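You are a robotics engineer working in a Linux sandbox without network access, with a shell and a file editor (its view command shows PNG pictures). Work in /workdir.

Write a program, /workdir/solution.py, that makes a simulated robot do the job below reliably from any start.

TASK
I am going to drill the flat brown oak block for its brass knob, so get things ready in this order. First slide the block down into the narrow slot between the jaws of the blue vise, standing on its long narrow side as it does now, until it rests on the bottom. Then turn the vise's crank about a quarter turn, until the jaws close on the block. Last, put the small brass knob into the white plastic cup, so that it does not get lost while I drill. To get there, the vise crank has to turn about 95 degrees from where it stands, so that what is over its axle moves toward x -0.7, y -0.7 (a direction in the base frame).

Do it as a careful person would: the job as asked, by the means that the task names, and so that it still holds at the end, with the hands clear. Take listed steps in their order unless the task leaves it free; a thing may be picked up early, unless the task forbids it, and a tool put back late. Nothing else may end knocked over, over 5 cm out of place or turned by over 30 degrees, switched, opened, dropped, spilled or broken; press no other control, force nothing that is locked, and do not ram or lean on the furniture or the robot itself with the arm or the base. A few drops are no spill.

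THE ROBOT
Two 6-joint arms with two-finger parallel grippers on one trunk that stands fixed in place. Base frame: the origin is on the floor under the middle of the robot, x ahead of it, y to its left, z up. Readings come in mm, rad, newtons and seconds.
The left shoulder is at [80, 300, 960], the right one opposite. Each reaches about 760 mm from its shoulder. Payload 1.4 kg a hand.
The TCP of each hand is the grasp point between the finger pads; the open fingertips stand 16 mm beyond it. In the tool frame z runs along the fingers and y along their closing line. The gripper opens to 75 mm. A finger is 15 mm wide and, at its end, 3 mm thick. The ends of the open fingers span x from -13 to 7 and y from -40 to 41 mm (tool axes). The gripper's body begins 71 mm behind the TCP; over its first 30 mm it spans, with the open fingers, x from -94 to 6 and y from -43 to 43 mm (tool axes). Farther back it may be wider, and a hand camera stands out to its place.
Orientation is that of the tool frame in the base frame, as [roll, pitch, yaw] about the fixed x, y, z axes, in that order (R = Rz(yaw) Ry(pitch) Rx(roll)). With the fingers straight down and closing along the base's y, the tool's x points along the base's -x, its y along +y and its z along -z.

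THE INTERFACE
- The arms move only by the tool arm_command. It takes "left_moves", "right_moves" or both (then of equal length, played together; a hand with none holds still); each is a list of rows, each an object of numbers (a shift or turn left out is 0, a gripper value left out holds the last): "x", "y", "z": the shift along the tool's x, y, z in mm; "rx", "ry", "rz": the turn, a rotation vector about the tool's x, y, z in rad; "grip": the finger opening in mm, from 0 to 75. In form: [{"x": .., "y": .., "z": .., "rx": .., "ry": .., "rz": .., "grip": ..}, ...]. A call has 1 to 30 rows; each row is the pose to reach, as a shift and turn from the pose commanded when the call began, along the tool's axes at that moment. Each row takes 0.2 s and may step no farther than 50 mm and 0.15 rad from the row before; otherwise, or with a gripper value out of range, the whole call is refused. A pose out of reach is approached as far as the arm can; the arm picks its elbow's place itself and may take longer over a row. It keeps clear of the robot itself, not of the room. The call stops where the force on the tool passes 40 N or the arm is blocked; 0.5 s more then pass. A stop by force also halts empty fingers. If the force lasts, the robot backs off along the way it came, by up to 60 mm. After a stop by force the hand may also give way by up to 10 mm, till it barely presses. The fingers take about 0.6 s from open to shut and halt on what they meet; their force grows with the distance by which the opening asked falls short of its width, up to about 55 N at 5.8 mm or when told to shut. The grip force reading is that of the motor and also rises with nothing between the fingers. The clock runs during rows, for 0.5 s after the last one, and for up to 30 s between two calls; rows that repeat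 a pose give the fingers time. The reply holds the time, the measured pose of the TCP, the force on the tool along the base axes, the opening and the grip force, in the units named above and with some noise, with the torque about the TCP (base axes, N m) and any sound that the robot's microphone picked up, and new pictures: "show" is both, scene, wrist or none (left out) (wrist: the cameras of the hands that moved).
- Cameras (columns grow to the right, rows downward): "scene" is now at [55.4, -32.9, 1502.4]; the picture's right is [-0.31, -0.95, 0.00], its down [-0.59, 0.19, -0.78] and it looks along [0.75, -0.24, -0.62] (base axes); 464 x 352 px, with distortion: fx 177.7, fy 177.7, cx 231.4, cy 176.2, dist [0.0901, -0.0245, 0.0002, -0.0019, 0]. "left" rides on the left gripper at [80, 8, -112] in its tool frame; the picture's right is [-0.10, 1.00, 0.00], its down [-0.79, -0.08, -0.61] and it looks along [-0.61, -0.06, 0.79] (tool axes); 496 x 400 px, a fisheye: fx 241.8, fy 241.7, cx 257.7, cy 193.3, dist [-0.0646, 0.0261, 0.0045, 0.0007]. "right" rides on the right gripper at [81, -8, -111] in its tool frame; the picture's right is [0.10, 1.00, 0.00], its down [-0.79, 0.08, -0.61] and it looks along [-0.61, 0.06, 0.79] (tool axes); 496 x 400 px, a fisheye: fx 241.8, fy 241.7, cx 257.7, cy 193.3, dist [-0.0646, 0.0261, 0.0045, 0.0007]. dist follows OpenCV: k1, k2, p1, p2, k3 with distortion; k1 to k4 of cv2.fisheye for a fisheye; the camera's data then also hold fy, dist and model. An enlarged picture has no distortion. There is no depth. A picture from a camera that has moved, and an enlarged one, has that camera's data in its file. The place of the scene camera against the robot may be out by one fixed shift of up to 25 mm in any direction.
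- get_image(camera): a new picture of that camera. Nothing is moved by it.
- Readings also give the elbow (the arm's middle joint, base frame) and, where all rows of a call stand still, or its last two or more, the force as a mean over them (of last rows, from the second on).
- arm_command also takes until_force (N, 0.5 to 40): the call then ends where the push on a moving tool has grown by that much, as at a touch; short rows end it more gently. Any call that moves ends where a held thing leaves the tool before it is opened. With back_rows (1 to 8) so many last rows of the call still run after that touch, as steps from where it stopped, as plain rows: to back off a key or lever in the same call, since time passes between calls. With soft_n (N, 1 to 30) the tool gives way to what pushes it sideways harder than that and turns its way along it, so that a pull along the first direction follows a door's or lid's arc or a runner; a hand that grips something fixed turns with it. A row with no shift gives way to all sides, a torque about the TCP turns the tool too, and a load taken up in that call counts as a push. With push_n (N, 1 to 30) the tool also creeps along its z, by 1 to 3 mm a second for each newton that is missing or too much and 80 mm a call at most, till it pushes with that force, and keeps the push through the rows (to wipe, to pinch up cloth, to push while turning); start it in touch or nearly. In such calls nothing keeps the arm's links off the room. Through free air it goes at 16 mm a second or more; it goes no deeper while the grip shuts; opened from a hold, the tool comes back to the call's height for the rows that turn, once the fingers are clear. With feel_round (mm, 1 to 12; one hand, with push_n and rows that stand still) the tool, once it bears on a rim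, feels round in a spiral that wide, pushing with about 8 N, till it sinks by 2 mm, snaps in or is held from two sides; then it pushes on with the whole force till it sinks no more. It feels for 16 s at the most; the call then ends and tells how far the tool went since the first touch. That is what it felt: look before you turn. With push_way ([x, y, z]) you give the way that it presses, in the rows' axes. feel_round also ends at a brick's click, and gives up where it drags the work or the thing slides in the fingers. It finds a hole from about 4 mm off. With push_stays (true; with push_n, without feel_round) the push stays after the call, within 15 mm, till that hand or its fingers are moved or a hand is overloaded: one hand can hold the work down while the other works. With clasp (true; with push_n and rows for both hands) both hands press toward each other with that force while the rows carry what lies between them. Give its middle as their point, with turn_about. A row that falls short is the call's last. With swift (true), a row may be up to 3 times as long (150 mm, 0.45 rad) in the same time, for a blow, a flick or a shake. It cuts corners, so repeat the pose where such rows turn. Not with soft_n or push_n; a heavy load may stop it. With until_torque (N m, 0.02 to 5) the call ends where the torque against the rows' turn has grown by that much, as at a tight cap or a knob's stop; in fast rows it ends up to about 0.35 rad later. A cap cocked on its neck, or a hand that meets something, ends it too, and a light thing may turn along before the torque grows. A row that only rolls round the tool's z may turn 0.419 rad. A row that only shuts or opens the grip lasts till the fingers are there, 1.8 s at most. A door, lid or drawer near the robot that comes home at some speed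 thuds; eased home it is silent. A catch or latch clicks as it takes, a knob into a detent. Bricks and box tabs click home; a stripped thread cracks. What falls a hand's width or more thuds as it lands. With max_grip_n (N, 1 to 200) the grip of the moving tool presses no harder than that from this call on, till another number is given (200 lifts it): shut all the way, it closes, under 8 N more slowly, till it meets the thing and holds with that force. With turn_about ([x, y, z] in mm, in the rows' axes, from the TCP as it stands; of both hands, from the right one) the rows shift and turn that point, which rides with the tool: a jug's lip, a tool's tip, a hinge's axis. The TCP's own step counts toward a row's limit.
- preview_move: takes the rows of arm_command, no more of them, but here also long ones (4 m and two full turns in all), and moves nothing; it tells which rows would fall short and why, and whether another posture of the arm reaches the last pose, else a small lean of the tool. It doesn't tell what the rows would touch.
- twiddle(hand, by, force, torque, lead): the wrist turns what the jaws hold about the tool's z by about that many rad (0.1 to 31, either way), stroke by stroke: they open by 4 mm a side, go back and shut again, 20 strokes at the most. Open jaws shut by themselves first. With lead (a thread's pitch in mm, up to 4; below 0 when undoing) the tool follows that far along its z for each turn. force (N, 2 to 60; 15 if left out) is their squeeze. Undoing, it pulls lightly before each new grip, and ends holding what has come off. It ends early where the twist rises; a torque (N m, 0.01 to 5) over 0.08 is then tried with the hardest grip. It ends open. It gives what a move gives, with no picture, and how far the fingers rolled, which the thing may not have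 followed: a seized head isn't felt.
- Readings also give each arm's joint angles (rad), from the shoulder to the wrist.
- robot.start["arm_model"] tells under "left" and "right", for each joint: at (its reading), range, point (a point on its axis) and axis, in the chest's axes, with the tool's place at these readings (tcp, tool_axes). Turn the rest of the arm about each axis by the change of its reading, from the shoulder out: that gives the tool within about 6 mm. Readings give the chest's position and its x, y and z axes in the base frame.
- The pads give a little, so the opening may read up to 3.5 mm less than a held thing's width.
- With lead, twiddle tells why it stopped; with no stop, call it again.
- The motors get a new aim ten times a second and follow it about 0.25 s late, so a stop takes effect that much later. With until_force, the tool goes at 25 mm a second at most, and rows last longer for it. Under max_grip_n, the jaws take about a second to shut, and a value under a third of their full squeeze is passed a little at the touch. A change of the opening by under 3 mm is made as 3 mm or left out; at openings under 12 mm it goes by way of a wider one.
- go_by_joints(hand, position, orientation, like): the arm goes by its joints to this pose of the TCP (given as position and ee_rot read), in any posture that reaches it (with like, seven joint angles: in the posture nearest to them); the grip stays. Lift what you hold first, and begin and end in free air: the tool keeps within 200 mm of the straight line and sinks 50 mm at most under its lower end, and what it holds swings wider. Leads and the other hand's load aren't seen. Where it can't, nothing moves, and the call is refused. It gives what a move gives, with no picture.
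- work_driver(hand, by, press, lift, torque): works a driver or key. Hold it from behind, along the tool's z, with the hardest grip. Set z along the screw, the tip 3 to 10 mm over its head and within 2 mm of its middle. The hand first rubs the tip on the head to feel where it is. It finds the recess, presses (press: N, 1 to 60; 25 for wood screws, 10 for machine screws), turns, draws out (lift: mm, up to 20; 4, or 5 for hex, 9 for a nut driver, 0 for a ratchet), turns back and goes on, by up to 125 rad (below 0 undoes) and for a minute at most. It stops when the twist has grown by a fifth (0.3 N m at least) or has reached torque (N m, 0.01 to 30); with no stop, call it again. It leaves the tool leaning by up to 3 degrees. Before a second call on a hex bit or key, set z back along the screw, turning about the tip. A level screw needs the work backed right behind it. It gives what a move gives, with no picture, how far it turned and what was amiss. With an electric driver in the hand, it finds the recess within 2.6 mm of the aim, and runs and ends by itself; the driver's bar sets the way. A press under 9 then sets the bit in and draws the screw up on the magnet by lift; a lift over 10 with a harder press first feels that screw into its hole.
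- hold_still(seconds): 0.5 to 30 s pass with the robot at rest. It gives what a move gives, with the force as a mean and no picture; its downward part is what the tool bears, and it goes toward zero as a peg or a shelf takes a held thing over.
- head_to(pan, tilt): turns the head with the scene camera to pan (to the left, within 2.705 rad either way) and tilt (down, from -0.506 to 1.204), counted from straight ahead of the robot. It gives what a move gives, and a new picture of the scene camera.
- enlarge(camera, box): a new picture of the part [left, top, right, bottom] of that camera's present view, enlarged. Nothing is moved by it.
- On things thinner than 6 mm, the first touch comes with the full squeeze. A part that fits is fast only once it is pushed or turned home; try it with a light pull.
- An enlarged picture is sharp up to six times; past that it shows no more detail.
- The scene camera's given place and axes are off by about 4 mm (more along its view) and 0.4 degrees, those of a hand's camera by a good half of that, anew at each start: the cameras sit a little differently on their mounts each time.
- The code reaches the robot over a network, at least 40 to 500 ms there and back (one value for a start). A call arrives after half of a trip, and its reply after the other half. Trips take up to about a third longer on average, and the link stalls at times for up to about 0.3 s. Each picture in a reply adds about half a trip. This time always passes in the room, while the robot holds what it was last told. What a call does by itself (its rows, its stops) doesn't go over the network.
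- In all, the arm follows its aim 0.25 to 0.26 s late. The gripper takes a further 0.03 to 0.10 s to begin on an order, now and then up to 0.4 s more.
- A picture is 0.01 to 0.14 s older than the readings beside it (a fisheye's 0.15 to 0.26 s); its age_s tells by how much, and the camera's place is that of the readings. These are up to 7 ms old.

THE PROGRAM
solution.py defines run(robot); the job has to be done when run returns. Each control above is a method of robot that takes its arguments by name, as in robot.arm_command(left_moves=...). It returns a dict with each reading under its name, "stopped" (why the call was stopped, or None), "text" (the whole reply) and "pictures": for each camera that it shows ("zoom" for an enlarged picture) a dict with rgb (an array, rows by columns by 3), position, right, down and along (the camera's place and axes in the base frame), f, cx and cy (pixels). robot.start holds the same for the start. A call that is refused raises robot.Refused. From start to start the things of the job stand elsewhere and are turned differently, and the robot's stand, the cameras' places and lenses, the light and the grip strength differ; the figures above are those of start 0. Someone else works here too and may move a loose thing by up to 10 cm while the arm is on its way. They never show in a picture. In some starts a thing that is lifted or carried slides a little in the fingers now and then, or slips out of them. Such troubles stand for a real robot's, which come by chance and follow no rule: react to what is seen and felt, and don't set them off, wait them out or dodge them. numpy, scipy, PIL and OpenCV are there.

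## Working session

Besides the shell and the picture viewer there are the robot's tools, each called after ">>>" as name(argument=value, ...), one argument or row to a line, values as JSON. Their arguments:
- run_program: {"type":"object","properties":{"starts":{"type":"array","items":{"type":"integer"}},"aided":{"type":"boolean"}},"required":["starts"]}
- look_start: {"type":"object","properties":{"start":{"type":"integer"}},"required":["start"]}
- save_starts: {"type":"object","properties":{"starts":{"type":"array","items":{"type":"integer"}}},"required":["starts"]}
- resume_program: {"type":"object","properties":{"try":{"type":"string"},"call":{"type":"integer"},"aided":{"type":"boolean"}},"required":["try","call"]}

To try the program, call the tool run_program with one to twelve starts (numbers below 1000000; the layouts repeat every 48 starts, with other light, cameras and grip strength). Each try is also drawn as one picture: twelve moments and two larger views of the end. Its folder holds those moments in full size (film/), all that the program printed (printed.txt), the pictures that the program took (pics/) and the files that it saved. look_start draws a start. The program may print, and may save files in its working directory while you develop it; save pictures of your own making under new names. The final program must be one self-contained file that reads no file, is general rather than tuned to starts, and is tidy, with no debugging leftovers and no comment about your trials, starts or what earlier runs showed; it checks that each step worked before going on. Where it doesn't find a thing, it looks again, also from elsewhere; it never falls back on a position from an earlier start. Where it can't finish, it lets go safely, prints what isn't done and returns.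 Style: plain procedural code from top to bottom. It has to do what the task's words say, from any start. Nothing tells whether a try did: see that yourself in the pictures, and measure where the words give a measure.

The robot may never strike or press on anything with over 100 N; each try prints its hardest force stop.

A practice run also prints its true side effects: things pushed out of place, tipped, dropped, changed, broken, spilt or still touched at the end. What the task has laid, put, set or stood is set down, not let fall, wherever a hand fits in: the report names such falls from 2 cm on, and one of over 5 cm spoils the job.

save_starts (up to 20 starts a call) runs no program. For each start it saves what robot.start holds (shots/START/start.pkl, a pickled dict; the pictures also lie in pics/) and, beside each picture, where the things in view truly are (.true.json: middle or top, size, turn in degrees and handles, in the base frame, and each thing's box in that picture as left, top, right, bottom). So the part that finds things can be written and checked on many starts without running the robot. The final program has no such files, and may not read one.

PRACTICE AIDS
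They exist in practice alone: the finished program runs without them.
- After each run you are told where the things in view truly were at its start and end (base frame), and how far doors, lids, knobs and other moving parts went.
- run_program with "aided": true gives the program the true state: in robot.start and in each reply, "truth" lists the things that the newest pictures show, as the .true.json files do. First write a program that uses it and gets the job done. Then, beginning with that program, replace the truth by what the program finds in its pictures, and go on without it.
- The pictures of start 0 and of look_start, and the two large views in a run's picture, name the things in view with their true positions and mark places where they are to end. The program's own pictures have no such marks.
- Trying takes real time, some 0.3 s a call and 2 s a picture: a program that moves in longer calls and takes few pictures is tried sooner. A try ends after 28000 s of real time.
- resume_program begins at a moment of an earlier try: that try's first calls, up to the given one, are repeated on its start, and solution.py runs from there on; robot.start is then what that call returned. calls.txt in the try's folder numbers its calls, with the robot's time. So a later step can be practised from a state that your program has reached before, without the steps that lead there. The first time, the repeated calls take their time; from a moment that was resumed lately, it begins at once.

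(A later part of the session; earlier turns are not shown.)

```bash
cd /workdir && cat src/g_crank.py src/h_knob.py src/z_run.py hooks.py lg.sh
```

```text
# ---------------------------------------------------------------- the crank

CRANK_TURN = rad(95)
CRANK_PULL, CRANK_DRAG = 24, 3
HANDLE = shift(-196, 0, CRANK_RADIUS)


def look_at_crank(robot):
    """Note the crank's pose as the head camera sees it, and return its angle from straight up."""
    view = close_up(robot, apply(world["vise"], [(-190, -90, -110), (-190, 90, 60)]), 50)
    support, angle = crank_in(view, rad(np.arange(-180, 180, 30)))
    if support < 0.6:
        raise Trouble("the crank is not to be seen")
    world["crank"] = crank_pose(world["vise"], angle)
    return wrap(angle)


def angle_of(pose):
    """How far round the crank's axle a pose lies from straight above it."""
    _, y, z = (inv(world["vise"] @ AXLE) @ pose)[:3, 3]
    return np.arctan2(-y, z)


def crank_grip(start, end):
    """The left tool's pose on the crank, fingers along the handle, that the arm can keep through the turn."""
    boxes = obstacles(["crank"])
    grips = []
    for pitch, roll in itertools.product(rad((75, 68, 60)), rad((-35, -45, -55))):
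        grip = HANDLE @ turn(roll * X) @ tool(0, pitch)
        poses = [crank_pose(world["vise"], angle) @ grip for angle in np.linspace(start, end, 5)]
        poses += [poses[0] @ shift(0, 0, -60), poses[-1] @ shift(0, 0, -60)]
        fold = max(joints_for("left", pose)[0][2] for pose in poses)
        grips.append((min(leeway("left", poses, boxes, opening=50), 200 * (2.95 - fold), 20), grip))
    return best_of(grips)[1]


def reach_for_handle(robot, grip):
    set_grip(robot, "left", 60)
    travel(robot, "left", joints_for("left", world["crank"] @ grip @ shift(0, 0, -95))[0])
    must_see(robot, "left", "crank", first=True)
    move(robot, "left", world["crank"] @ grip @ shift(0, 0, -50))
    must_see(robot, "left", "crank")
    for _ in range(3):
        move(robot, "left", world["crank"] @ grip, step=12, within=1.2, tries=3)
        must_see(robot, "left", "crank")
        if norm((inv(world["crank"] @ grip) @ tool_pose("left"))[:3, 3]) < 2:
            break


def crank_rows(grip, angles, pulls, drag):
    """Joint angles that lead the handle through these angles while the hand pulls along it and leans into the drag."""
    rows = []
    for angle, share in zip(angles, pulls):
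        crank = crank_pose(world["vise"], angle)
        q = joints_for("left", crank @ grip)[0]
        rows.append(q + force_lag("left", q, (0, 0, 0), -share * crank[:3, :3] @ (CRANK_PULL, drag, 0)))
    return rows


def wind(robot, grip, goal):
    """Turn the gripped crank. A steady pull takes up the spindle's play, so that the jaw follows without jumping."""
    aim = angle_of(tool_pose("left"))
    way = np.sign(goal - aim)
    follow(robot, "left", crank_rows(grip, [aim] * 6, np.linspace(0, 1, 7)[1:], way * CRANK_DRAG), free=False)
    for _ in range(8):
        rest = way * (goal - angle_of(tool_pose("left")))
        if rest < rad(1.5):
            break
        stride = rest if rest < rad(16) else min(rad(42), rest - rad(10))
        angles = np.linspace(aim, aim + way * stride, int(stride / rad(1.5)) + 2)[1:]
        follow(robot, "left", crank_rows(grip, angles, np.ones(len(angles)), way * CRANK_DRAG), free=False)
        aim = angles[-1]
    angles = np.linspace(aim, angle_of(tool_pose("left")), 16)
    follow(robot, "left", crank_rows(grip, angles, np.linspace(1, 0, 16), way * CRANK_DRAG), free=False)


def nudge(robot, grip, goal):
    """Push a shaking crank on in short steps, with its handle loose between the fingers."""
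    aim = angle_of(tool_pose("left"))
    while aim < goal + rad(10) and angle_of(tool_pose("left")) < goal - rad(8):
        angles = aim + rad(np.arange(1, 7))
        follow(robot, "left", crank_rows(grip, angles, np.zeros(6), 0), free=False)
        aim = angles[-1]


def turn_crank(robot, goal):
    arm = arms["left"]
    reach_for_handle(robot, crank_grip(look_at_crank(robot), goal))
    lag = arm["lag"]
    if not 17 < set_grip(robot, "left", 0, max_grip_n=200) < 25:
        raise Trouble("the fingers did not close on the crank's handle")
    grip = inv(crank_pose(world["vise"], angle_of(tool_pose("left")))) @ tool_pose("left")
    for _ in range(4):
        try:
            wind(robot, grip, goal)
            break
        except Trouble as stop:
            arm["lag"] = lag
            if "blocked" not in str(stop):
                open_fingers(robot, "left", 29)
                nudge(robot, grip, goal)
                break
    open_fingers(robot, "left", 50)
    world["crank"] = crank_pose(world["vise"], angle_of(tool_pose("left")))
    move(robot, "left", shift(-70 * world["vise"][:3, 0]) @ tool_pose("left"), step=12, tries=1)
    park(robot, "left")
    look_at_crank(robot)

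# ---------------------------------------------------------------- the knob

KNOB_WEIGHT = 0.8
PINCH = np.array([3, 0, 12])
KNOB_OPENING, CUP_OPENING = 56, 42


def from_shoulder(pose):
    return heading(pose[:3, 3] - (60, -300, 0))


def knob_approach(grip):
    return [shift(0, 0, 70) @ grip @ shift(0, 0, -40), shift(0, 0, 25) @ grip @ shift(0, 0, -15), grip]


def knob_grip():
    """The tool's pose, from the knob's middle, that pinches its thick part: as steep as the arm can reach."""
    knob, boxes = shift(world["knob"][:3, 3]), obstacles(["knob"])
    grips = []
    for askew, pitch in itertools.product(rad((0, 15, -15, 30, -30, 45, -45)), rad((25, 32, 39, 46, 52))):
        grip = shift(0, 0, -6) @ tool(from_shoulder(knob) + askew, pitch) @ shift(-PINCH)
        poses = [knob @ pose for pose in knob_approach(grip)]
        room = min(leeway("right", poses, boxes, fingers=False),
                   leeway("right", poses, [part[4:] for part in boxes], opening=KNOB_OPENING))
        grips.append((min(room, 22) - 10 * abs(askew) - 5 * pitch, grip))
    rating, grip = best_of(grips)
    if rating < -10:
        raise Trouble("the knob can't be gripped where it is")
    return grip


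def take_knob(robot):
    arm, grip = arms["right"], knob_grip()
    far, near, _ = knob_approach(grip)
    set_grip(robot, "right", KNOB_OPENING)
    travel(robot, "right", joints_for("right", shift(world["knob"][:3, 3]) @ far)[0])
    must_see(robot, "right", "knob", first=True)
    move(robot, "right", shift(world["knob"][:3, 3]) @ near)
    must_see(robot, "right", "knob")
    for height in (4, 0):
        move(robot, "right", shift(world["knob"][:3, 3] + height * Z) @ grip, step=8, within=1.5, free=height > 0)
        must_see(robot, "right", "knob")
    if not 15 < set_grip(robot, "right", 0, max_grip_n=200) < 36:
        raise Trouble("the fingers did not close on the knob")
    arm["held"] = "knob", inv(tool_pose("right")) @ world.pop("knob")
    bear(KNOB_WEIGHT)


def room_in_cup(pose):
    """How far the hand stays from the cup's wall, for a pose from the cup's middle."""
    balls = hand_balls("right", CUP_OPENING)
    x, y, z = apply(pose, balls[:, :3]).T
    wall = np.clip(z, -50, 50)
    return (np.hypot(np.hypot(x, y) - 39 - 0.06 * wall, z - wall) - balls[:, 3]).min()


def cup_entry():
    """The tool's poses, from the cup's middle, over the rim and as deep inside as the hand fits."""
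    cup, boxes = shift(world["cup"][:3, 3]), obstacles(["cup"])
    entries = []
    for pitch, ahead in itertools.product(rad(np.arange(20, 91, 5)), (0, 5, 10)):
        lean = turn(from_shoulder(cup) * Z) @ shift(ahead) @ tool(0, pitch) @ shift(-PINCH)
        over = shift(0, 0, 50 + 28) @ lean
        if leeway("right", [cup @ over], boxes) > 8 and room_in_cup(over) > 8:
            inside = list(itertools.takewhile(lambda pose: room_in_cup(pose) > 4, (shift(0, 0, -depth) @ over for depth in range(0, 100, 4))))[-1]
            entries.append((-inside[2, 3] - 0.3 * ahead, (over, inside)))
    if not entries:
        raise Trouble("the cup is out of reach")
    return best_of(entries)[1]


def check_grip():
    if arms["right"]["opening"] < 12:
        raise Trouble("the held thing left the fingers")


def knob_into_cup(robot):
    if not find_on_bench(robot, "cup"):
        raise Trouble("the cup is not to be seen")
    if not find_on_bench(robot, "knob"):
        raise Trouble("the knob is not to be seen")
    over, inside = cup_entry()
    take_knob(robot)
    move(robot, "right", shift(25 * Z) @ tool_pose("right"), step=8, tries=1)
    start, goal = tool_pose("right"), shift(world["cup"][:3, 3]) @ over
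    before = shift(-70 * turn(from_shoulder(goal) * Z)[:3, 0] + 15 * Z) @ goal
    if leeway("right", [between(start, before, share) for share in (0.2, 0.4, 0.6, 0.8)], obstacles(), opening=35) < 20:
        raised = between(start, before, 0)
        raised[:3, :3], raised[2, 3] = before[:3, :3], before[2, 3] + 15
        move(robot, "right", raised, step=18, tries=1)
    move(robot, "right", before, step=18)
    check_grip()
    must_see(robot, "right", "cup", first=True)
    over, inside = cup_entry()
    move(robot, "right", shift(world["cup"][:3, 3]) @ over, step=15, within=2)
    must_see(robot, "right", "cup")
    move(robot, "right", shift(world["cup"][:3, 3]) @ between(over, inside, 0.6), step=8, within=2)
    move(robot, "right", shift(world["cup"][:3, 3]) @ inside, step=6, tries=1)
    check_grip()
    bear(-KNOB_WEIGHT)
    let_go(robot, CUP_OPENING)
    world.pop("knob")
    move(robot, "right", shift(world["cup"][:3, 3] + 15 * Z) @ over, step=10, tries=1)
    move(robot, "right", before, tries=1)
    park(robot, "right")


def survey(robot):
    find_vise(robot)
    angle = look_at_crank(robot)
    for name in ("cup", "knob"):
        find_on_bench(robot, name)
    return angle


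def run(robot):
    raise_and_park_both(robot)
    angle = survey(robot)
    block_into_vise(robot)
    turn_crank(robot, angle + CRANK_TURN)
    knob_into_cup(robot)

# ---- DEV HOOKS
import time as _time, traceback as _tb
np.set_printoptions(suppress=True,precision=1,linewidth=200)
TR={}; NOW=[0]; NC=[0]; LAST={}
class Spy:
    def __init__(s,r): s.r=r; s.start=r.start; s.Refused=r.Refused; s.take(r.start)
    def take(s,x):
        t=x.get('truth')
        if t:
            for y in (t.get('things',t) if isinstance(t,dict) else t): TR[y['name']]=dict(y,t=x.get('t',NOW[0]))
        NOW[0]=x.get('t',NOW[0])
        if x.get('stopped'): P('STOP',x['stopped'][:110])
        return x
    def __getattr__(s,k):
        def f(**a): NC[0]+=1; return s.take(getattr(s.r,k)(**a))
        return f
LOG=[]
def P(*a):
    LOG.append('%5.1f c%d '%(NOW[0],NC[0])+' '.join(str(x) for x in a)); open('log.txt','a').write(LOG[-1]+'\n')
def tv():
    t=TR['vise jaws']; v=np.array(t['top'],float)
    for c in [(731.3,-66.4),(731.3,4.3),(695.9,-31.1),(766.6,39.6)]:
        if norm(v[:2]-c)<2: v[:2]=c
    return shift(v)@turn(rad(t['yaw']+90)*Z)
KEY={'block':'oak block','knob':'cabinet knob','cup':'oil measuring cup'}
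def belief(name):
    h=arms['right']['held']; p=held_pose() if h and h[0]==name else world.get(name)
    if p is None: return '-'
    q=inv(world['vise'])@p
    if name=='crank': return 'angle %.1f'%np.degrees(turn_of(q)[0])+(' true %s jaw %s'%(TR['vise crank']['now'],TR.get('vise jaw',{}).get('now')) if 'vise crank' in TR else '')
    s='%s'%q[:3,3]+(' yaw %.1f tilt %.1f'%(np.degrees(wrap(heading(q[:3,0])-np.pi/2,np.pi)),np.degrees(np.arccos(min(1,abs(q[2,2]))))) if name=='block' else '')
    t=TR.get(KEY[name])
    if t and 'vise jaws' in TR:
        s+=' | true %s'%apply(inv(tv()),t['centre'])+(' yaw %.0f tilt %.0f'%(np.degrees(wrap(rad(t['yaw'])-heading(tv()[:3,1]),np.pi)),t.get('tilt',0)) if name=='block' else '')+(' old' if NOW[0]-t['t']>1.5 else '')
    return s
def draw(v,shapes,poses,cam):
    im=np.asarray(v['rgb'])[:,:,::-1].copy(); m=outline(v,shapes,inv(cam)@np.array(poses),5)
    if len(m['body']):
        o,g=edge_offsets(v,m,2.5)
        for u,k in zip(m['pixel'],g&(abs(o)<2)): cv2.circle(im,(int(round(u[0]*4)),int(round(u[1]*4))),4,(0,255,0) if k else (0,0,255),-1,cv2.LINE_AA,2)
    return im
_fit=fit
def fit(views,shapes,layout,*a,**k):
    x,s=_fit(views,shapes,layout,*a,**k); LAST.update(views=views,shapes=shapes,lay=layout(x),x=x,s=s); return x,s
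def snap(tag):
    for i,(v,c) in enumerate(zip(LAST['views'],LAST['lay'][0])): cv2.imwrite('o%03d_%s%d.png'%(NC[0],tag,i),draw(v,LAST['shapes'],LAST['lay'][1],c))
def hook(name,after=None,before=None):
    if name not in globals(): return
    g=globals()[name]
    def f(*a,**k):
        if before: before(*a,**k)
        try: r=g(*a,**k)
        except Trouble as e:
            if not getattr(e,'told',0): P('TROUBLE in',name,str(e)[:80]); e.told=1
            raise
        if after: after(r,*a,**k)
        return r
    globals()[name]=f
def _sight(r,robot,hand,name,**k):
    e=arms[hand]['error']; P('sight',name,'sup',' '.join('%.2f'%x for x in LAST['s'][:,:2].ravel()),'d',LAST['x'][:3],'err',e[:3],np.degrees(e[3:]),belief(name)); snap(name)
def _move(r,robot,hand,goal,**k):
    m=tool_pose(hand); P('  move',apply(inv(world['vise']),goal[:3,3]).round(),'miss',inv(world['vise'])[:3,:3]@(m-goal)[:3,3],'%.1f'%np.degrees(norm(turn_of(inv(m)@goal))),'lag',(1000*arms[hand]['lag']).round(),'F',arms[hand]['force'].round())
hook('sight',_sight); hook('move',_move)
hook('find_on_bench',lambda r,robot,name:P('find',name,r,belief(name)))
hook('set_grip',lambda r,robot,hand,o,**k:P('grip',o,'->',r))
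hook('travel',lambda r,robot,hand,q:P('travel',hand,(1000*(q-arms[hand]['q'])).round()))
hook('turning_plan',lambda r:P('plan askew %.0f pitch %.0f back %.0f to'%(np.degrees(heading(r[1][:3,2])),np.degrees(np.arccos(-r[1][2,2])),-r[1][0,3]),(inv(world['vise'])@r[2])[:3,3]))
hook('look_at_crank',lambda r,robot:P('crank',belief('crank')))
hook('wind',lambda r,robot,grip,goal:P('wound read %.1f'%np.degrees(angle_of(tool_pose('left'))),belief('crank')))
hook('take_knob')
hook('let_go',lambda r,*a,**k:P('released'))
for _n in ('take_block','slide_into_slot','block_into_vise','survey','turn_crank','knob_into_cup'): hook(_n)
_run=run
def run(robot):
    robot=Spy(robot)
    try: _run(robot)
    except Exception: P(_tb.format_exc()[-900:]); print('CRASH',LOG[-1][-150:].replace('\n',' '))
    P('end'); print('t %.0f calls %d'%(NOW[0],NC[0]),'; '.join(l.replace('stopped in ','').replace('the force on the tool passed its limit at','')[:75] for l in LOG if ('TROUBLE' in l and 'stopped' not in l) or 'STOP' in l)[:500])
#!/bin/bash
# lg.sh run_start fromcall tocall [grep]
awk -v a=$2 -v b=$3 '{c=substr($2,2)+0} $2 ~ /^c[0-9]/ && c>=a && c<=b' runs/$1/log.txt | sed 's/  */ /g; s/\[ /[/g; s/\. / /g; s/\.\]/]/g; s/ lag \[[^]]*\]//; s/ err \[[^]]*\] \[[^]]*\]//' | grep -E "${4:-.}" | cut -c1-170
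```

```bash
cd /workdir && cat e21.py; cat lay.py; cat lib.py | head -60; cat sub.py; cat t5.py; ls runs | tail -20; ./lg.sh 027_start1 0 200
```

```text
def _run(robot):
    raise_and_park_both(robot); find_vise(robot); look_at_crank(robot)
    g0=crank_grip(0,CRANK_TURN); reach_for_handle(robot,g0)
    set_grip(robot,'left',0,max_grip_n=200); arm=arms['left']; lag=arm['lag']
    grip=inv(crank_pose(world['vise'],angle_of(tool_pose('left'))))@tool_pose('left')
    close_up(robot,world['vise'][:3,3],200)
    S=dict(a=0.,f=np.zeros(2))
    def go(*legs):
        path=[]
        for a1,f1,n in legs:
            a0,f0=S['a'],S['f']; f1=np.array(f1,float)
            for k in np.arange(1,n+1)/n:
                crank=crank_pose(world['vise'],rad(a0+k*(a1-a0))); q=joints_for('left',crank@grip)[0]; f=f0+k*(f1-f0)
                path.append(q+force_lag('left',q,(0,0,0),-crank[:3,:3]@(f[0],f[1],0)))
            S['a'],S['f']=a1,f1
        try: follow(robot,'left',path,free=False)
        except Trouble as e:
            arm['lag']=lag; W('[%s]'%str(e)[11:85]); S['f']=np.zeros(2); S['a']=np.degrees(angle_of(tool_pose('left')))
            if 'blocked' not in str(e): raise
    def st(): c,j=TR['vise crank']['now'],TR['vise jaw']['now']; return '%.1f:%.1f(%+.2f)'%(c,j,j-c/72)
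    def W(s): open('res.txt','a').write(s+'\n')
    k=int(world['vise'][0,3]*7+world['vise'][1,3]*3+robot.start['left_position'][0]*10)
    try:
      for rep in range(2):
        for goal in (46,62,78,94):
            k+=1; name='ABCD'[k%4]; s0=st()
            go((S['a'],(24,3),6)); s1=st()
            go((goal,(24,3),int(abs(goal-S['a'])/1.6)+1)); s2=st(); a=S['a']; r=np.degrees(angle_of(tool_pose('left')))
            if name=='A': go((a,(0,0),6))
            if name=='B': go((a-6,(0,-3),8))
            if name=='C': go((a-2,(24,-3),3),(a-6,(0,-3),4))
            if name=='D': go((a,(0,0),2))
            W('%s in %s %s  at %s aim %.0f read %.0f -> %s'%(name,s0,s1,s2,a,r,st()))
            if TR['vise jaw']['now']>2.2: raise Trouble('chatter')
        if rep==0:
            go((S['a'],(26,-3),6)); go((45,(26,-3),25)); go((10,(26,-3),20)); W('back '+st())
    except Trouble as e: W(str(e)[:20])
    set_grip(robot,'left',50)
import json,numpy as np
def things(s):
    T={}
    for c in ['scene','left','right']:
        for t in json.load(open(f'shots/{s}/pics/000_{c}.true.json'))['things']: T.setdefault(t['name'],t)
    return T
def vise(T):
    v=np.array(T['vise jaws']['top']); y=np.radians(T['vise jaws']['yaw']+90); n=np.array([np.cos(y),np.sin(y),0]); return v,n,np.cross([0,0,1],n)
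if __name__=='__main__':
  for s in range(36):
    T=things(s)
    if 'vise jaws' not in T: print(s,list(T)); continue
    v,n,a=vise(T); f=lambda k:'(%4d,%4d)'%((T[k]['centre']-v)@n,(T[k]['centre']-v)@a) if k in T else '    -     '
    b=T.get('oak block'); ny=np.degrees(np.arctan2(n[1],n[0]))
    az=lambda k:'%4d/%3d'%(np.hypot(T[k]['centre'][0]-60,T[k]['centre'][1]+300),np.degrees(np.arctan2(T[k]['centre'][1]+300,T[k]['centre'][0]-60))) if k in T else '   -    '
    print('%2d'%s,v[:2].astype(int),'blk',f('oak block'),az('oak block'),'yaw %4d rel n %4d'%((b['yaw']+90)%180-90,(b['yaw']-ny+90)%180-90) if b else '','knob',f('cabinet knob'),az('cabinet knob'),'cup',f('oil measuring cup'),az('oil measuring cup'),' '.join(k[:6]+f(k).replace(' ','') for k in T if k[:4] not in('vise','oak ','cabi','oil ','rag ') and 'centre' in T[k] and T[k]['centre'][2]>870))
import glob,json,time,sys
exec(''.join(open(f).read() for f in sorted(glob.glob('/workdir/src/[a-z]_*.py'))))
def load(f):
    c=json.load(open(f.replace('.png','.json')))
    c['rgb']=cv2.imread(f)[:,:,::-1].copy(); return view_of(c)
def draw(v,shapes,poses,cam=None,sc=1,im=None,col=None):
    if im is None: im=cv2.resize(np.asarray(v['rgb'])[:,:,::-1],None,fx=sc,fy=sc,interpolation=cv2.INTER_CUBIC)
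    m=outline(v,shapes,inv(v['pose'] if cam is None else cam)@np.array(poses),4/sc**.5)
    if len(m['body']):
      o,g=edge_offsets(v,m,2)
      for u,k in zip(m['pixel'],g&(abs(o)<1.8)): cv2.circle(im,(int(round(((u[0]+.5)*sc-.5)*4)),int(round(((u[1]+.5)*sc-.5)*4))),4,col or ((0,255,0) if k else (0,0,255)),-1,cv2.LINE_AA,2)
    return im
def tile(ims,cols):
    H=max(i.shape[0] for i in ims); W=max(i.shape[1] for i in ims)
    M=np.zeros((H*((len(ims)+cols-1)//cols),W*min(cols,len(ims)),3),np.uint8)
    for k,i in enumerate(ims): M[k//cols*H:k//cols*H+i.shape[0],k%cols*W:k%cols*W+i.shape[1]]=i
    return M
def tvise(T):
    v=np.array(T['vise jaws']['top'],float)
    for c in [(731.3,-66.4),(731.3,4.3),(695.9,-31.1),(766.6,39.6),(564,270)]:
        if norm(v[:2]-c)<2: v[:2]=c
    return shift(v)@turn(rad(T['vise jaws']['yaw']+90)*Z)
np.set_printoptions(suppress=True,precision=1,linewidth=170)
def sub(f,a,b):
    f='/workdir/src/'+f if '/' not in f else f
    s=open(f).read(); assert s.count(a)==1,(s.count(a),a); open(f,'w').write(s.replace(a,b))
from lib import *
from lay import things
for s in range(36):
    T=things(s); world.clear(); V=world['vise']=tvise(T); world['crank']=crank_pose(V,0); b=T['oak block']; world['block']=shift(b['centre'])@turn(rad(b['yaw'])*Z)
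    for n,k in (('knob','cabinet knob'),('cup','oil measuring cup')):
        if k in T: world[n]=shift(T[k]['centre'])
    g=slot_grip(); lw=max(grip_leeway(e,g) for e in ends_of(world['block'])); t=time.time()
    print(s,'pitch %.0f'%np.degrees(np.arccos(-g[2,2])),'reach %.0f/%.0f'%(joints_for('right',in_slot(5,0)@g)[1],joints_for('right',in_slot(35,72)@g)[1]),'level %.0f'%lw,end=' ')
    if lw<=15:
        try:
            e,gr,pl=turning_plan(); r=inv(V)@pl
            print('turn: yaw %.0f askew %.0f pitch %.0f back %.0f lee %.0f'%(np.degrees(heading(e[:3,0])),np.degrees(heading(gr[:3,2])),np.degrees(np.arccos(-gr[2,2])),-gr[0,3],grip_leeway(e,gr)),'from a %.0f to a %.0f rel %.0f level %.0f'%((inv(V)@e)[1,3],r[1,3],np.degrees(heading(r[:3,0])),grip_leeway(pl,g)),'%.1fs'%(time.time()-t),end='')
        except Trouble as x: print(x,end='')
    print()
023_start0
023_start9
024_start0
024_start10
024_start9
025_start0
025_start10
025_start9
026_start0
026_start3
026_start9
027_start1
027_start3
027_start5
027_start7
028_start0
028_start10
028_start3
028_start4
028_start9
 8.3 c8 crank angle -0.5 true 0.0 jaw 0.0
 8.3 c10 find cup True [201.4 -250.6 -26.6] | true [202.9 -248.6 -28 ]
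 8.3 c12 find knob True [72.9 -328 -64.4] | true [73.5 -327.1 -65 ]
 8.3 c14 find block True [19 -154.7 -38.8] yaw 23.2 tilt 0.0 | true [21.2 -153.2 -41 ] yaw 24 tilt 0
 8.3 c14 plan askew -10 pitch 55 back 25 to [30 -160 -38.8]
 13.8 c15 grip 64.98131700797732 -> 65.2
 18.6 c16 travel right [-4 5 -2 5 -4 -3]
 18.6 c17 sight block sup 0.92 0.74 d [13.4 19.2 -2.5] [21.9 -155.4 -39.8] yaw 22.8 tilt 0.0 | true [21.2 -153.2 -41 ] yaw 24 tilt 0
 21.2 c19 move [37 -202 19] miss [0.8 2 0.3] 0.7 F [-1 0 -2]
 21.2 c20 sight block sup 0.87 0.78 d [1.8 0.5 -0 ] [22.8 -152.2 -40 ] yaw 21.7 tilt 0.0 | true [21.2 -153.2 -41 ] yaw 24 tilt 0
 25.2 c23 move [32 -175 -18] miss [0.3 1.1 0.2] 0.2 F [0 -0 1]
 25.2 c24 sight block sup 0.93 0.80 d [0.6 0.4 0.3] [21.7 -151.2 -40.4] yaw 22.4 tilt 0.0 | true [21.2 -153.2 -41 ] yaw 24 tilt 0
 27.0 c25 grip 0 -> 29.5
 28.3 c26 move [31 -172 3] miss [-0.2 0.7 2.2] 0.0 F [2 -0 -1]
 31.9 c27 move [14 -176 4] miss [-2.8 0 -0.7] 0.9 F [-8 -4 -3]
 31.9 c29 sight block sup 0.96 0.90 0.87 0.90 d [0 -2.4 4.9] [33.3 -158.2 -11.2] yaw -45.4 tilt 2.2 | true [35.4 -157.4 -14 ] yaw -46 tilt 3
 35.1 c31 move [12 -177 -11] miss [0.7 -0 0.1] 0.4 F [-2 -0 -4]
 36.5 c32 move [12 -177 -19] miss [1 1.8 3.8] 0.4 F [3 1 5]
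 37.7 c33 grip 55 -> 54.7
 37.7 c33 released
 39.6 c34 move [-15 -203 57] miss [1 1.4 -0.5] 0.4 F [-0 0 -3]
 45.6 c35 travel right [-4 0 -6 -4 -2 4]
 45.6 c37 find block True [31.2 -157.8 -39.7] yaw -45.5 tilt 0.0 | true [31.8 -156.7 -41 ] yaw -45 tilt 0
 48.4 c38 grip 58.0 -> 57.6
 56.6 c40 travel right [3 4 -3 1 3 -4]
 56.6 c41 sight block sup 0.98 0.86 d [-1.5 -1.7 2.5] [31.5 -157 -39.5] yaw -45.6 tilt 0.0 | true [31.8 -156.7 -41 ] yaw -45 tilt 0
 59.5 c43 move [-32 -219 -7] miss [-0.8 -1.6 -4.3] 1.0 F [4 1 -1]
 59.5 c44 sight block sup 0.97 0.83 d [-2.8 1.2 -2.2] [34.1 -155.2 -39.2] yaw -45.6 tilt 0.0 | true [31.8 -156.7 -41 ] yaw -45 tilt 0
 62.7 c46 move [3 -186 -9] miss [-0.6 0.6 -0.2] 0.2 F [1 0 -1]
 62.7 c47 sight block sup 0.94 0.81 d [1.2 -0.4 -2.1] [33.7 -156.3 -39 ] yaw -45.5 tilt 0.0 | true [31.8 -156.7 -41 ] yaw -45 tilt 0
 66.0 c50 move [2 -187 -9] miss [1 0.1 1.4] 0.4 F [6 3 -4]
 66.0 c51 sight block sup 0.95 0.82 d [0 -1.1 -0.3] [33.8 -156.1 -38.9] yaw -45.6 tilt 0.0 | true [31.8 -156.7 -41 ] yaw -45 tilt 0
 67.7 c52 grip 0 -> 29.5
 69.2 c53 move [2 -188 31] miss [-0.1 0.1 -0.8] 0.2 F [-0 -0 -4]
 71.2 c54 move [2 -188 144] miss [-0.9 -0.3 0.4] 0.3 F [0 1 -6]
 74.0 c55 move [-0 -155 144] miss [0.1 -0.4 1 ] 0.3 F [-8 -1 -5]
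 74.0 c57 sight block sup 0.87 0.81 0.99 0.89 d [2.7 3.1 -2.5] [-1.5 -114.1 103.5] yaw 0.4 tilt 5.3 | true [-2.1 -115.7 104 ] yaw 1 tilt 5
 78.3 c59 move [-1 -76 143] miss [1 0.2 -1.3] 0.4 F [-1 -1 -1]
 78.3 c61 sight block sup 0.78 0.85 0.99 0.89 d [-0.9 1.7 -1.2] [-1.5 -35.1 106.1] yaw 0.2 tilt 0.8 | true [-1.4 -35.8 106 ] yaw 1 tilt 0
 81.7 c63 move [-1 -60 111] miss [-0.4 0.9 1.9] 0.6 F [-5 -1 -2]
 81.7 c65 sight block sup 0.69 0.70 0.99 0.89 d [0.1 -1.8 1.1] [1.9 -20 81.1] yaw -0.1 tilt 0.1 | true [1.4 -20.2 82 ] yaw 0 tilt 1
 84.3 c66 move [0 -40 83] miss [0.6 -0.4 -0.5] 0.1 F [-9 -3 -1]
 84.3 c68 sight block sup 0.78 0.73 1.00 0.88 d [0.6 0.1 -1.6] [1.6 -0.6 47.2] yaw 0.0 tilt 0.1 | true [0.7 -1.1 48 ] yaw 0 tilt 1
 86.2 c69 move [2 -40 76] miss [0.1 0.2 -0.7] 0.1 F [-9 -3 -2]
 87.6 c70 move [2 -40 68] miss [-0.4 0.1 1.7] 0.2 F [0 -1 3]
 88.8 c71 move [6 -40 68] miss [-2 -0.1 2.1] 0.6 F [-6 -1 1]
 88.8 c73 sight block sup 0.89 0.82 1.00 0.88 d [-0.4 1.9 -1 ] [2.4 1.2 37.6] yaw 0.8 tilt 0.4 | true [1.4 1 38 ] yaw 1 tilt 1
 91.1 c74 grip 55 -> 54.4
 91.1 c74 released
 92.4 c75 move [3 -54 81] miss [0.4 -0.1 -8.5] 0.7 F [7 2 -0]
 93.9 c76 move [5 -123 93] miss [0.6 0.6 3.7] 0.4 F [8 2 0]
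 99.8 c77 travel right [2 6 6 1 -2 1]
 99.8 c78 crank angle -0.5 true 0.0 jaw 0.0
101.6 c79 grip 60 -> 60.1
105.6 c80 travel left [-2 0 -4 -2 -6 -5]
105.6 c81 sight crank sup 0.89 0.92 d [8.7 4.8 1.9] angle 0.7 true 0.0 jaw 0.0
107.2 c82 move [-244 6 58] miss [0.9 -0.3 2.3] 0.5 F [-9 0 0]
107.2 c83 sight crank sup 0.97 0.92 d [0.4 1.2 -0.9] angle 0.8 true 0.0 jaw 0.0
109.5 c84 move [-196 -1 47] miss [-0.7 0.8 0 ] 0.4 F [-9 1 0]
109.5 c85 sight crank sup 0.99 0.88 d [2.3 0.9 1 ] angle 0.4 true 0.0 jaw 0.0
111.9 c87 move [-196 -1 47] miss [0.4 -1 -0.3] 0.3 F [-1 1 -3]
111.9 c88 sight crank sup 0.99 0.87 d [1 0.5 -0.8] angle 0.0 true 0.0 jaw 0.0
113.6 c89 grip 0 -> 21.2
133.9 c94 wound read 97.5 angle 0.0 true 96.9 jaw 1.5
135.5 c95 grip 50 -> 49.7
137.4 c96 move [-264 -73 -31] miss [-1.3 0.2 -1 ] 0.4 F [4 -2 -4]
143.6 c97 travel left [3 4 3 8 -0 4]
143.6 c98 crank angle 96.1 true 97.1 jaw 1.5
143.6 c100 find cup True [201.5 -250.6 -26.7] | true [202.9 -248.6 -28 ]
143.6 c102 find knob True [72.8 -328 -64.2] | true [73.5 -327.1 -65 ]
147.0 c103 grip 56 -> 54.4
151.6 c104 travel right [-1 0 2 2 2 4]
151.6 c105 sight knob sup 0.99 0.89 d [-2.5 -2.8 1.1] [72.4 -327.5 -64.2] | true [73.5 -327.1 -65 ]
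154.4 c107 move [67 -334 -19] miss [2.4 1.1 0.9] 0.4 F [2 0 -0]
154.4 c108 sight knob sup 0.97 0.95 d [-1.1 -0.1 0.4] [73 -328 -64.5] | true [73.5 -327.1 -65 ]
157.6 c110 move [71 -330 -54] miss [-0.6 0 0.1] 0.4 F [-6 -0 -1]
157.6 c111 sight knob sup 0.93 0.97 d [-0.5 0.1 -0.7] [73.1 -327.8 -64.8] | true [73.5 -327.1 -65 ]
159.0 c112 move [72 -330 -59] miss [0.6 0.2 0.1] 0.2 F [2 0 2]
159.0 c113 sight knob sup 0.95 0.98 d [0.3 -0.1 1 ] [72.8 -328 -65 ] | true [73.5 -327.1 -65 ]
161.2 c114 grip 0 -> 29.9
162.8 c115 move [72 -328 -36] miss [0.8 1.2 -1.3] 0.4 F [-2 -0 -4]
165.2 c116 move [153 -298 76] miss [0.9 -0.9 1.8] 0.2 F [4 1 0]
165.2 c117 sight cup sup 0.98 0.79 d [3.9 -2.2 -3.8] [202.7 -250.5 -26.6] | true [202.9 -248.6 -28 ]
168.4 c119 move [204 -249 61] miss [-0.9 0.2 -12.5] 1.0 F [2 -0 2]
168.4 c120 sight cup sup 0.91 0.60 d [0.4 0.4 -0.4] [202.9 -249.6 -27.3] | true [202.9 -248.6 -28 ]
170.0 c121 move [204 -248 34] miss [-0.5 -0.9 -0.4] 0.5 F [16 -2 3]
171.4 c122 move [204 -248 16] miss [-0.6 0.6 1.9] 0.2 F [8 -0 1]
172.7 c123 grip 42 -> 41.8
172.7 c123 released
174.7 c124 move [204 -248 75] miss [0.3 -0.9 4.4] 0.5 F [-9 0 -5]
176.0 c125 move [153 -298 76] miss [2.4 2.1 7.9] 1.2 F [6 -1 3]
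180.4 c126 travel right [5 -3 -21 -7 -2 -1]
180.4 c126 end
```

```bash
cd /workdir && python3 lay.py | cut -c1-200; grep -E "c11[6-9]|c12[0-6]" runs/027_start1/log.txt | cut -c1-200; tail -30 runs/027_start1/calls.txt | cut -c1-200; ls runs/027_start1
```

```text
 0 [731 -66] blk (  16,-166)  574/ 10 yaw   57 rel n  -78 knob (  99,-292)  536/ -4 cup ( 218,-222)  672/ -6 drive (116,-432) valve (286,-532)
 1 [731   4] blk (  21,-152)  605/ 17 yaw   69 rel n  -66 knob (  73,-326)  492/  2 cup ( 202,-248)  639/ -1 drive (115,-456) valve (286,-556)
 2 [731 -66] blk (  11,-250)  504/  5 yaw   38 rel n   83 knob (  16,-375)  419/ -5 cup ( 148,-169)  656/  0 drive (115,-503) valve (286,-603)
 3 [696 -31] blk (  24,-127)  585/ 15 yaw   31 rel n   76 knob (  25,-321)  427/  3 cup ( 120,-298)  510/ -3 drive (115,-463) valve (285,-562)
 4 [564 270] blk (  26,-171)  663/ 36 yaw  -13 rel n  -13 knob ( 114,-460)  627/ 10 cup (  98,-346)  642/ 20 drive (116,-596)
 5 [696 -31] blk (  14,-178)  536/ 14 yaw   46 rel n  -89 knob ( 130,-337)  492/ -7 cup ( 176,-166)  643/  2 drive (115,-448) valve (286,-548)
 6 [731   4] blk (  16,-267)  504/ 11 yaw   72 rel n  -63 knob (   8,-408)  388/  1 cup ( 189,-333)  572/ -6 drive (115,-603) valve (286,-703)
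 7 [731   4] blk (  25,-162)  598/ 16 yaw  -34 rel n   11 knob (  14,-282)  491/ 11 cup ( 142,-302)  558/ -1 drive (115,-581) valve (285,-541)
 8 [731   4] blk (   7,-132)  617/ 19 yaw   42 rel n   87 knob (  47,-246)  538/ 10 cup ( 137,-310)  549/ -1 drive (115,-466) valve (285,-567)
 9 [731   4] blk (  19,-161)  596/ 17 yaw    5 rel n   50 knob ( 100,-333)  506/  0 cup ( 164,-152)  683/  6 drive (115,-468) valve (286,-567)
10 [767  40] blk (  24,-254)  562/ 14 yaw   24 rel n   69 knob (  33,-400)  449/  4 cup ( 217,-364)  607/ -6 drive (115,-584) valve (286,-683)
11 [731 -66] blk (  20,-142)  596/ 11 yaw   89 rel n  -46 knob (  14,-436)  381/-12 cup (  95,-337)  505/ -8 drive (115,-482) valve (286,-581)
12 [731   4] blk (  17,-136)  618/ 18 yaw    5 rel n   50 knob (  67,-360)  464/  0 cup ( 189,-360)  556/ -8 drive (115,-506) valve (285,-606)
13 [696 -31] blk (  13,-272)  457/  8 yaw   49 rel n  -86 knob     -         -     cup ( 144,-189)  604/  3 drive (115,-500) valve (286,-600)
14 [731   4] blk (  26,-266)  510/ 10 yaw  -31 rel n   14 knob (  16,-407)  395/  0 cup ( 156,-408)  502/-10 drive (115,-603) valve (286,-703)
15 [731   4] blk (  21,-176)  585/ 16 yaw  -90 rel n  -45 knob (  28,-321)  467/  6 cup ( 210,-231)  656/  0 drive (115,-469) valve (285,-569)
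16 [731   4] blk (  21,-308)  473/  8 yaw   -6 rel n   39 knob (  18,-384)  412/  2 cup ( 132,-441)  464/-12 drive (115,-601) valve (286,-700)
17 [731 -66] blk (  15,-210)  538/  7 yaw   75 rel n  -60 knob (  53,-439)  414/-15 cup ( 213,-244)  655/ -7 drive (116,-584)
18 [731   4] blk (  16,-168)  589/ 17 yaw   34 rel n   79 knob (  20,-304)  475/  8 cup ( 181,-113)  725/  7 drive (115,-579) valve (286,-539)
19 [767  40] blk (   6,-297)  516/ 14 yaw   45 rel n  -90 knob (  29,-424)  428/  2 cup ( 209,-363)  601/ -6 drive (115,-598) valve (285,-697)
20 [696 -31] blk (  17,-324)  419/  3 yaw   10 rel n   55 knob ( 117,-332)  486/ -5 cup ( 180,-457)  476/-22 drive (115,-586) valve (285,-685)
21 [767  40] blk (  24,-222)  590/ 16 yaw   48 rel n  -87 knob (  14,-412)  426/  5 cup ( 144,-224)  655/  6 drive (115,-497) valve (286,-597)
22 [696 -31] blk (   5,-147)  559/ 16 yaw   45 rel n  -90 knob (  77,-325)  461/ -1 cup (  94,-207)  558/  5 drive (115,-446) valve (285,-547)
23 [731   4] blk (   6,-202)  554/ 16 yaw   45 rel n  -90 knob (  26,-283)  496/  9 cup ( 115,-230)  592/  5 drive (115,-502) valve (285,-602)
24 [564 270] blk (   6,-291)  581/ 28 yaw  -90 rel n  -90 knob (  19,-401)  549/ 17 cup ( 187,-468)  698/  8 drive (116,-591) sponge(170,51)
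25 [731 -66] blk (  16,-207)  541/  8 yaw    7 rel n   52 knob (  13,-423)  388/-11 cup ( 172,-289)  595/ -8 drive (115,-458) valve (286,-557)
26 [564 270] blk (  10,-326)  568/ 25 yaw  -81 rel n  -81 knob (   7,-471)  520/ 10 cup ( 162,-414)  684/ 13 drive (116,-584) sponge(170,51)
27 [696 -31] blk (  23,-224)  502/ 10 yaw   73 rel n  -62 knob (  48,-377)  404/ -4 cup ( 146,-323)  514/ -7 drive (115,-586) valve (285,-685)
28 [731   4] blk (  14,-140)  613/ 18 yaw   68 rel n  -67 knob (  94,-403)  454/ -6 cup ( 176,-174)  674/  4 drive (115,-497) valve (286,-597)
29 [731   4] blk (  14,-193)  567/ 16 yaw   65 rel n  -70 knob (  95,-335)  501/  0 cup ( 197,-235)  644/  0 drive (115,-487) valve (286,-587)
30 [731 -66] blk (  24,-130)  608/ 11 yaw  -71 rel n  -26 knob (  76,-220)  569/  2 cup ( 118,-313)  537/ -7 drive (116,-451) valve (286,-552)
31 [731   4] blk (  12,-207)  553/ 15 yaw   57 rel n  -78 knob (  90,-336)  497/  0 cup ( 210,-352)  577/ -9 drive (115,-599) valve (285,-700)
32 [731   4] blk (  21,-140)  616/ 17 yaw   81 rel n  -54 knob (  26,-270)  506/ 10 cup ( 185,-234)  637/  0 drive (115,-452) valve (285,-552)
33 [731   4] blk (  24,-354)  438/  4 yaw   76 rel n  -59 knob     -         -     cup ( 125,-216)  610/  5 drive (115,-572) valve (285,-673)
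34 [696 -31] blk (   5,-141)  564/ 16 yaw   45 rel n  -90 knob ( 144,-228)  577/  0 cup (  91,-126)  621/ 10 drive (115,-441) valve (285,-541)
35 [731   4] blk (   7,-214)  545/ 15 yaw   28 rel n   73 knob (  70,-395)  441/ -3 cup ( 190,-188)  672/  3 drive (115,-506) valve (285,-605)
165.2 c116   move [ 153. -298.   76.] miss [ 0.9 -0.9  1.8] 0.2 lag [ 0. -9.  4. -8.  1.  1.] F [4. 1. 0.]
165.2 c117 sight cup sup 0.98 0.79 d [ 3.9 -2.2 -3.8] err [15.1 15.6 -6.5] [ 0.6  2.6 -3.1] [ 202.7 -250.5  -26.6] | true [ 202.9 -248.6  -28. ]
168.4 c119   move [ 204. -249.   61.] miss [ -0.9   0.2 -12.5] 1.0 lag [ -1.  -9. -16.   1.   3.   1.] F [ 2. -0.  2.]
168.4 c120 sight cup sup 0.91 0.60 d [ 0.4  0.4 -0.4] err [15.5 16.  -6.9] [ 0.5  2.6 -3.4] [ 202.9 -249.6  -27.3] | true [ 202.9 -248.6  -28. ]
170.0 c121   move [ 204. -248.   34.] miss [-0.5 -0.9 -0.4] 0.5 lag [ -2. -13.  -4. -15.  -1.   3.] F [16. -2.  3.]
171.4 c122   move [ 204. -248.   16.] miss [-0.6  0.6  1.9] 0.2 lag [ -2. -11.  -2. -18.   3.   3.] F [ 8. -0.  1.]
172.7 c123 grip 42 -> 41.8
172.7 c123 released
174.7 c124   move [ 204. -248.   75.] miss [ 0.3 -0.9  4.4] 0.5 lag [-1.  4. -3.  2.  5.  2.] F [-9.  0. -5.]
176.0 c125   move [ 153. -298.   76.] miss [2.4 2.1 7.9] 1.2 lag [-2.  4. 14.  6.  1.  1.] F [ 6. -1.  3.]
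180.4 c126 travel right [  5.  -3. -21.  -7.  -2.  -1.]
180.4 c126 end
97 143.6 s arm_command
98 143.9 s enlarge
99 144.5 s enlarge
100 144.9 s enlarge
101 145.3 s enlarge
102 145.7 s enlarge
103 147.0 s arm_command
104 151.6 s arm_command
105 151.8 s get_image
106 153.4 s arm_command
107 154.4 s arm_command
108 154.7 s get_image
109 156.7 s arm_command
110 157.6 s arm_command
111 157.8 s get_image
112 159.0 s arm_command
113 159.2 s get_image
114 161.2 s arm_command
115 162.8 s arm_command
116 165.2 s arm_command
117 165.4 s get_image
118 167.4 s arm_command
119 168.4 s arm_command
120 168.7 s get_image
121 170.0 s arm_command
122 171.4 s arm_command
123 172.7 s arm_command
124 174.7 s arm_command
125 176.0 s arm_command
126 180.4 s arm_command
calls.txt
film
film.png
log.txt
o017_block0.png
o020_block0.png
o024_block0.png
o029_block0.png
o029_block1.png
o041_block0.png
o044_block0.png
o047_block0.png
o051_block0.png
o057_block0.png
o057_block1.png
o061_block0.png
o061_block1.png
o065_block0.png
o065_block1.png
o068_block0.png
o068_block1.png
o073_block0.png
o073_block1.png
o081_crank0.png
o083_crank0.png
o085_crank0.png
o088_crank0.png
o105_knob0.png
o108_knob0.png
o111_knob0.png
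o113_knob0.png
o117_cup0.png
o120_cup0.png
pics
printed.txt
solution.py
```

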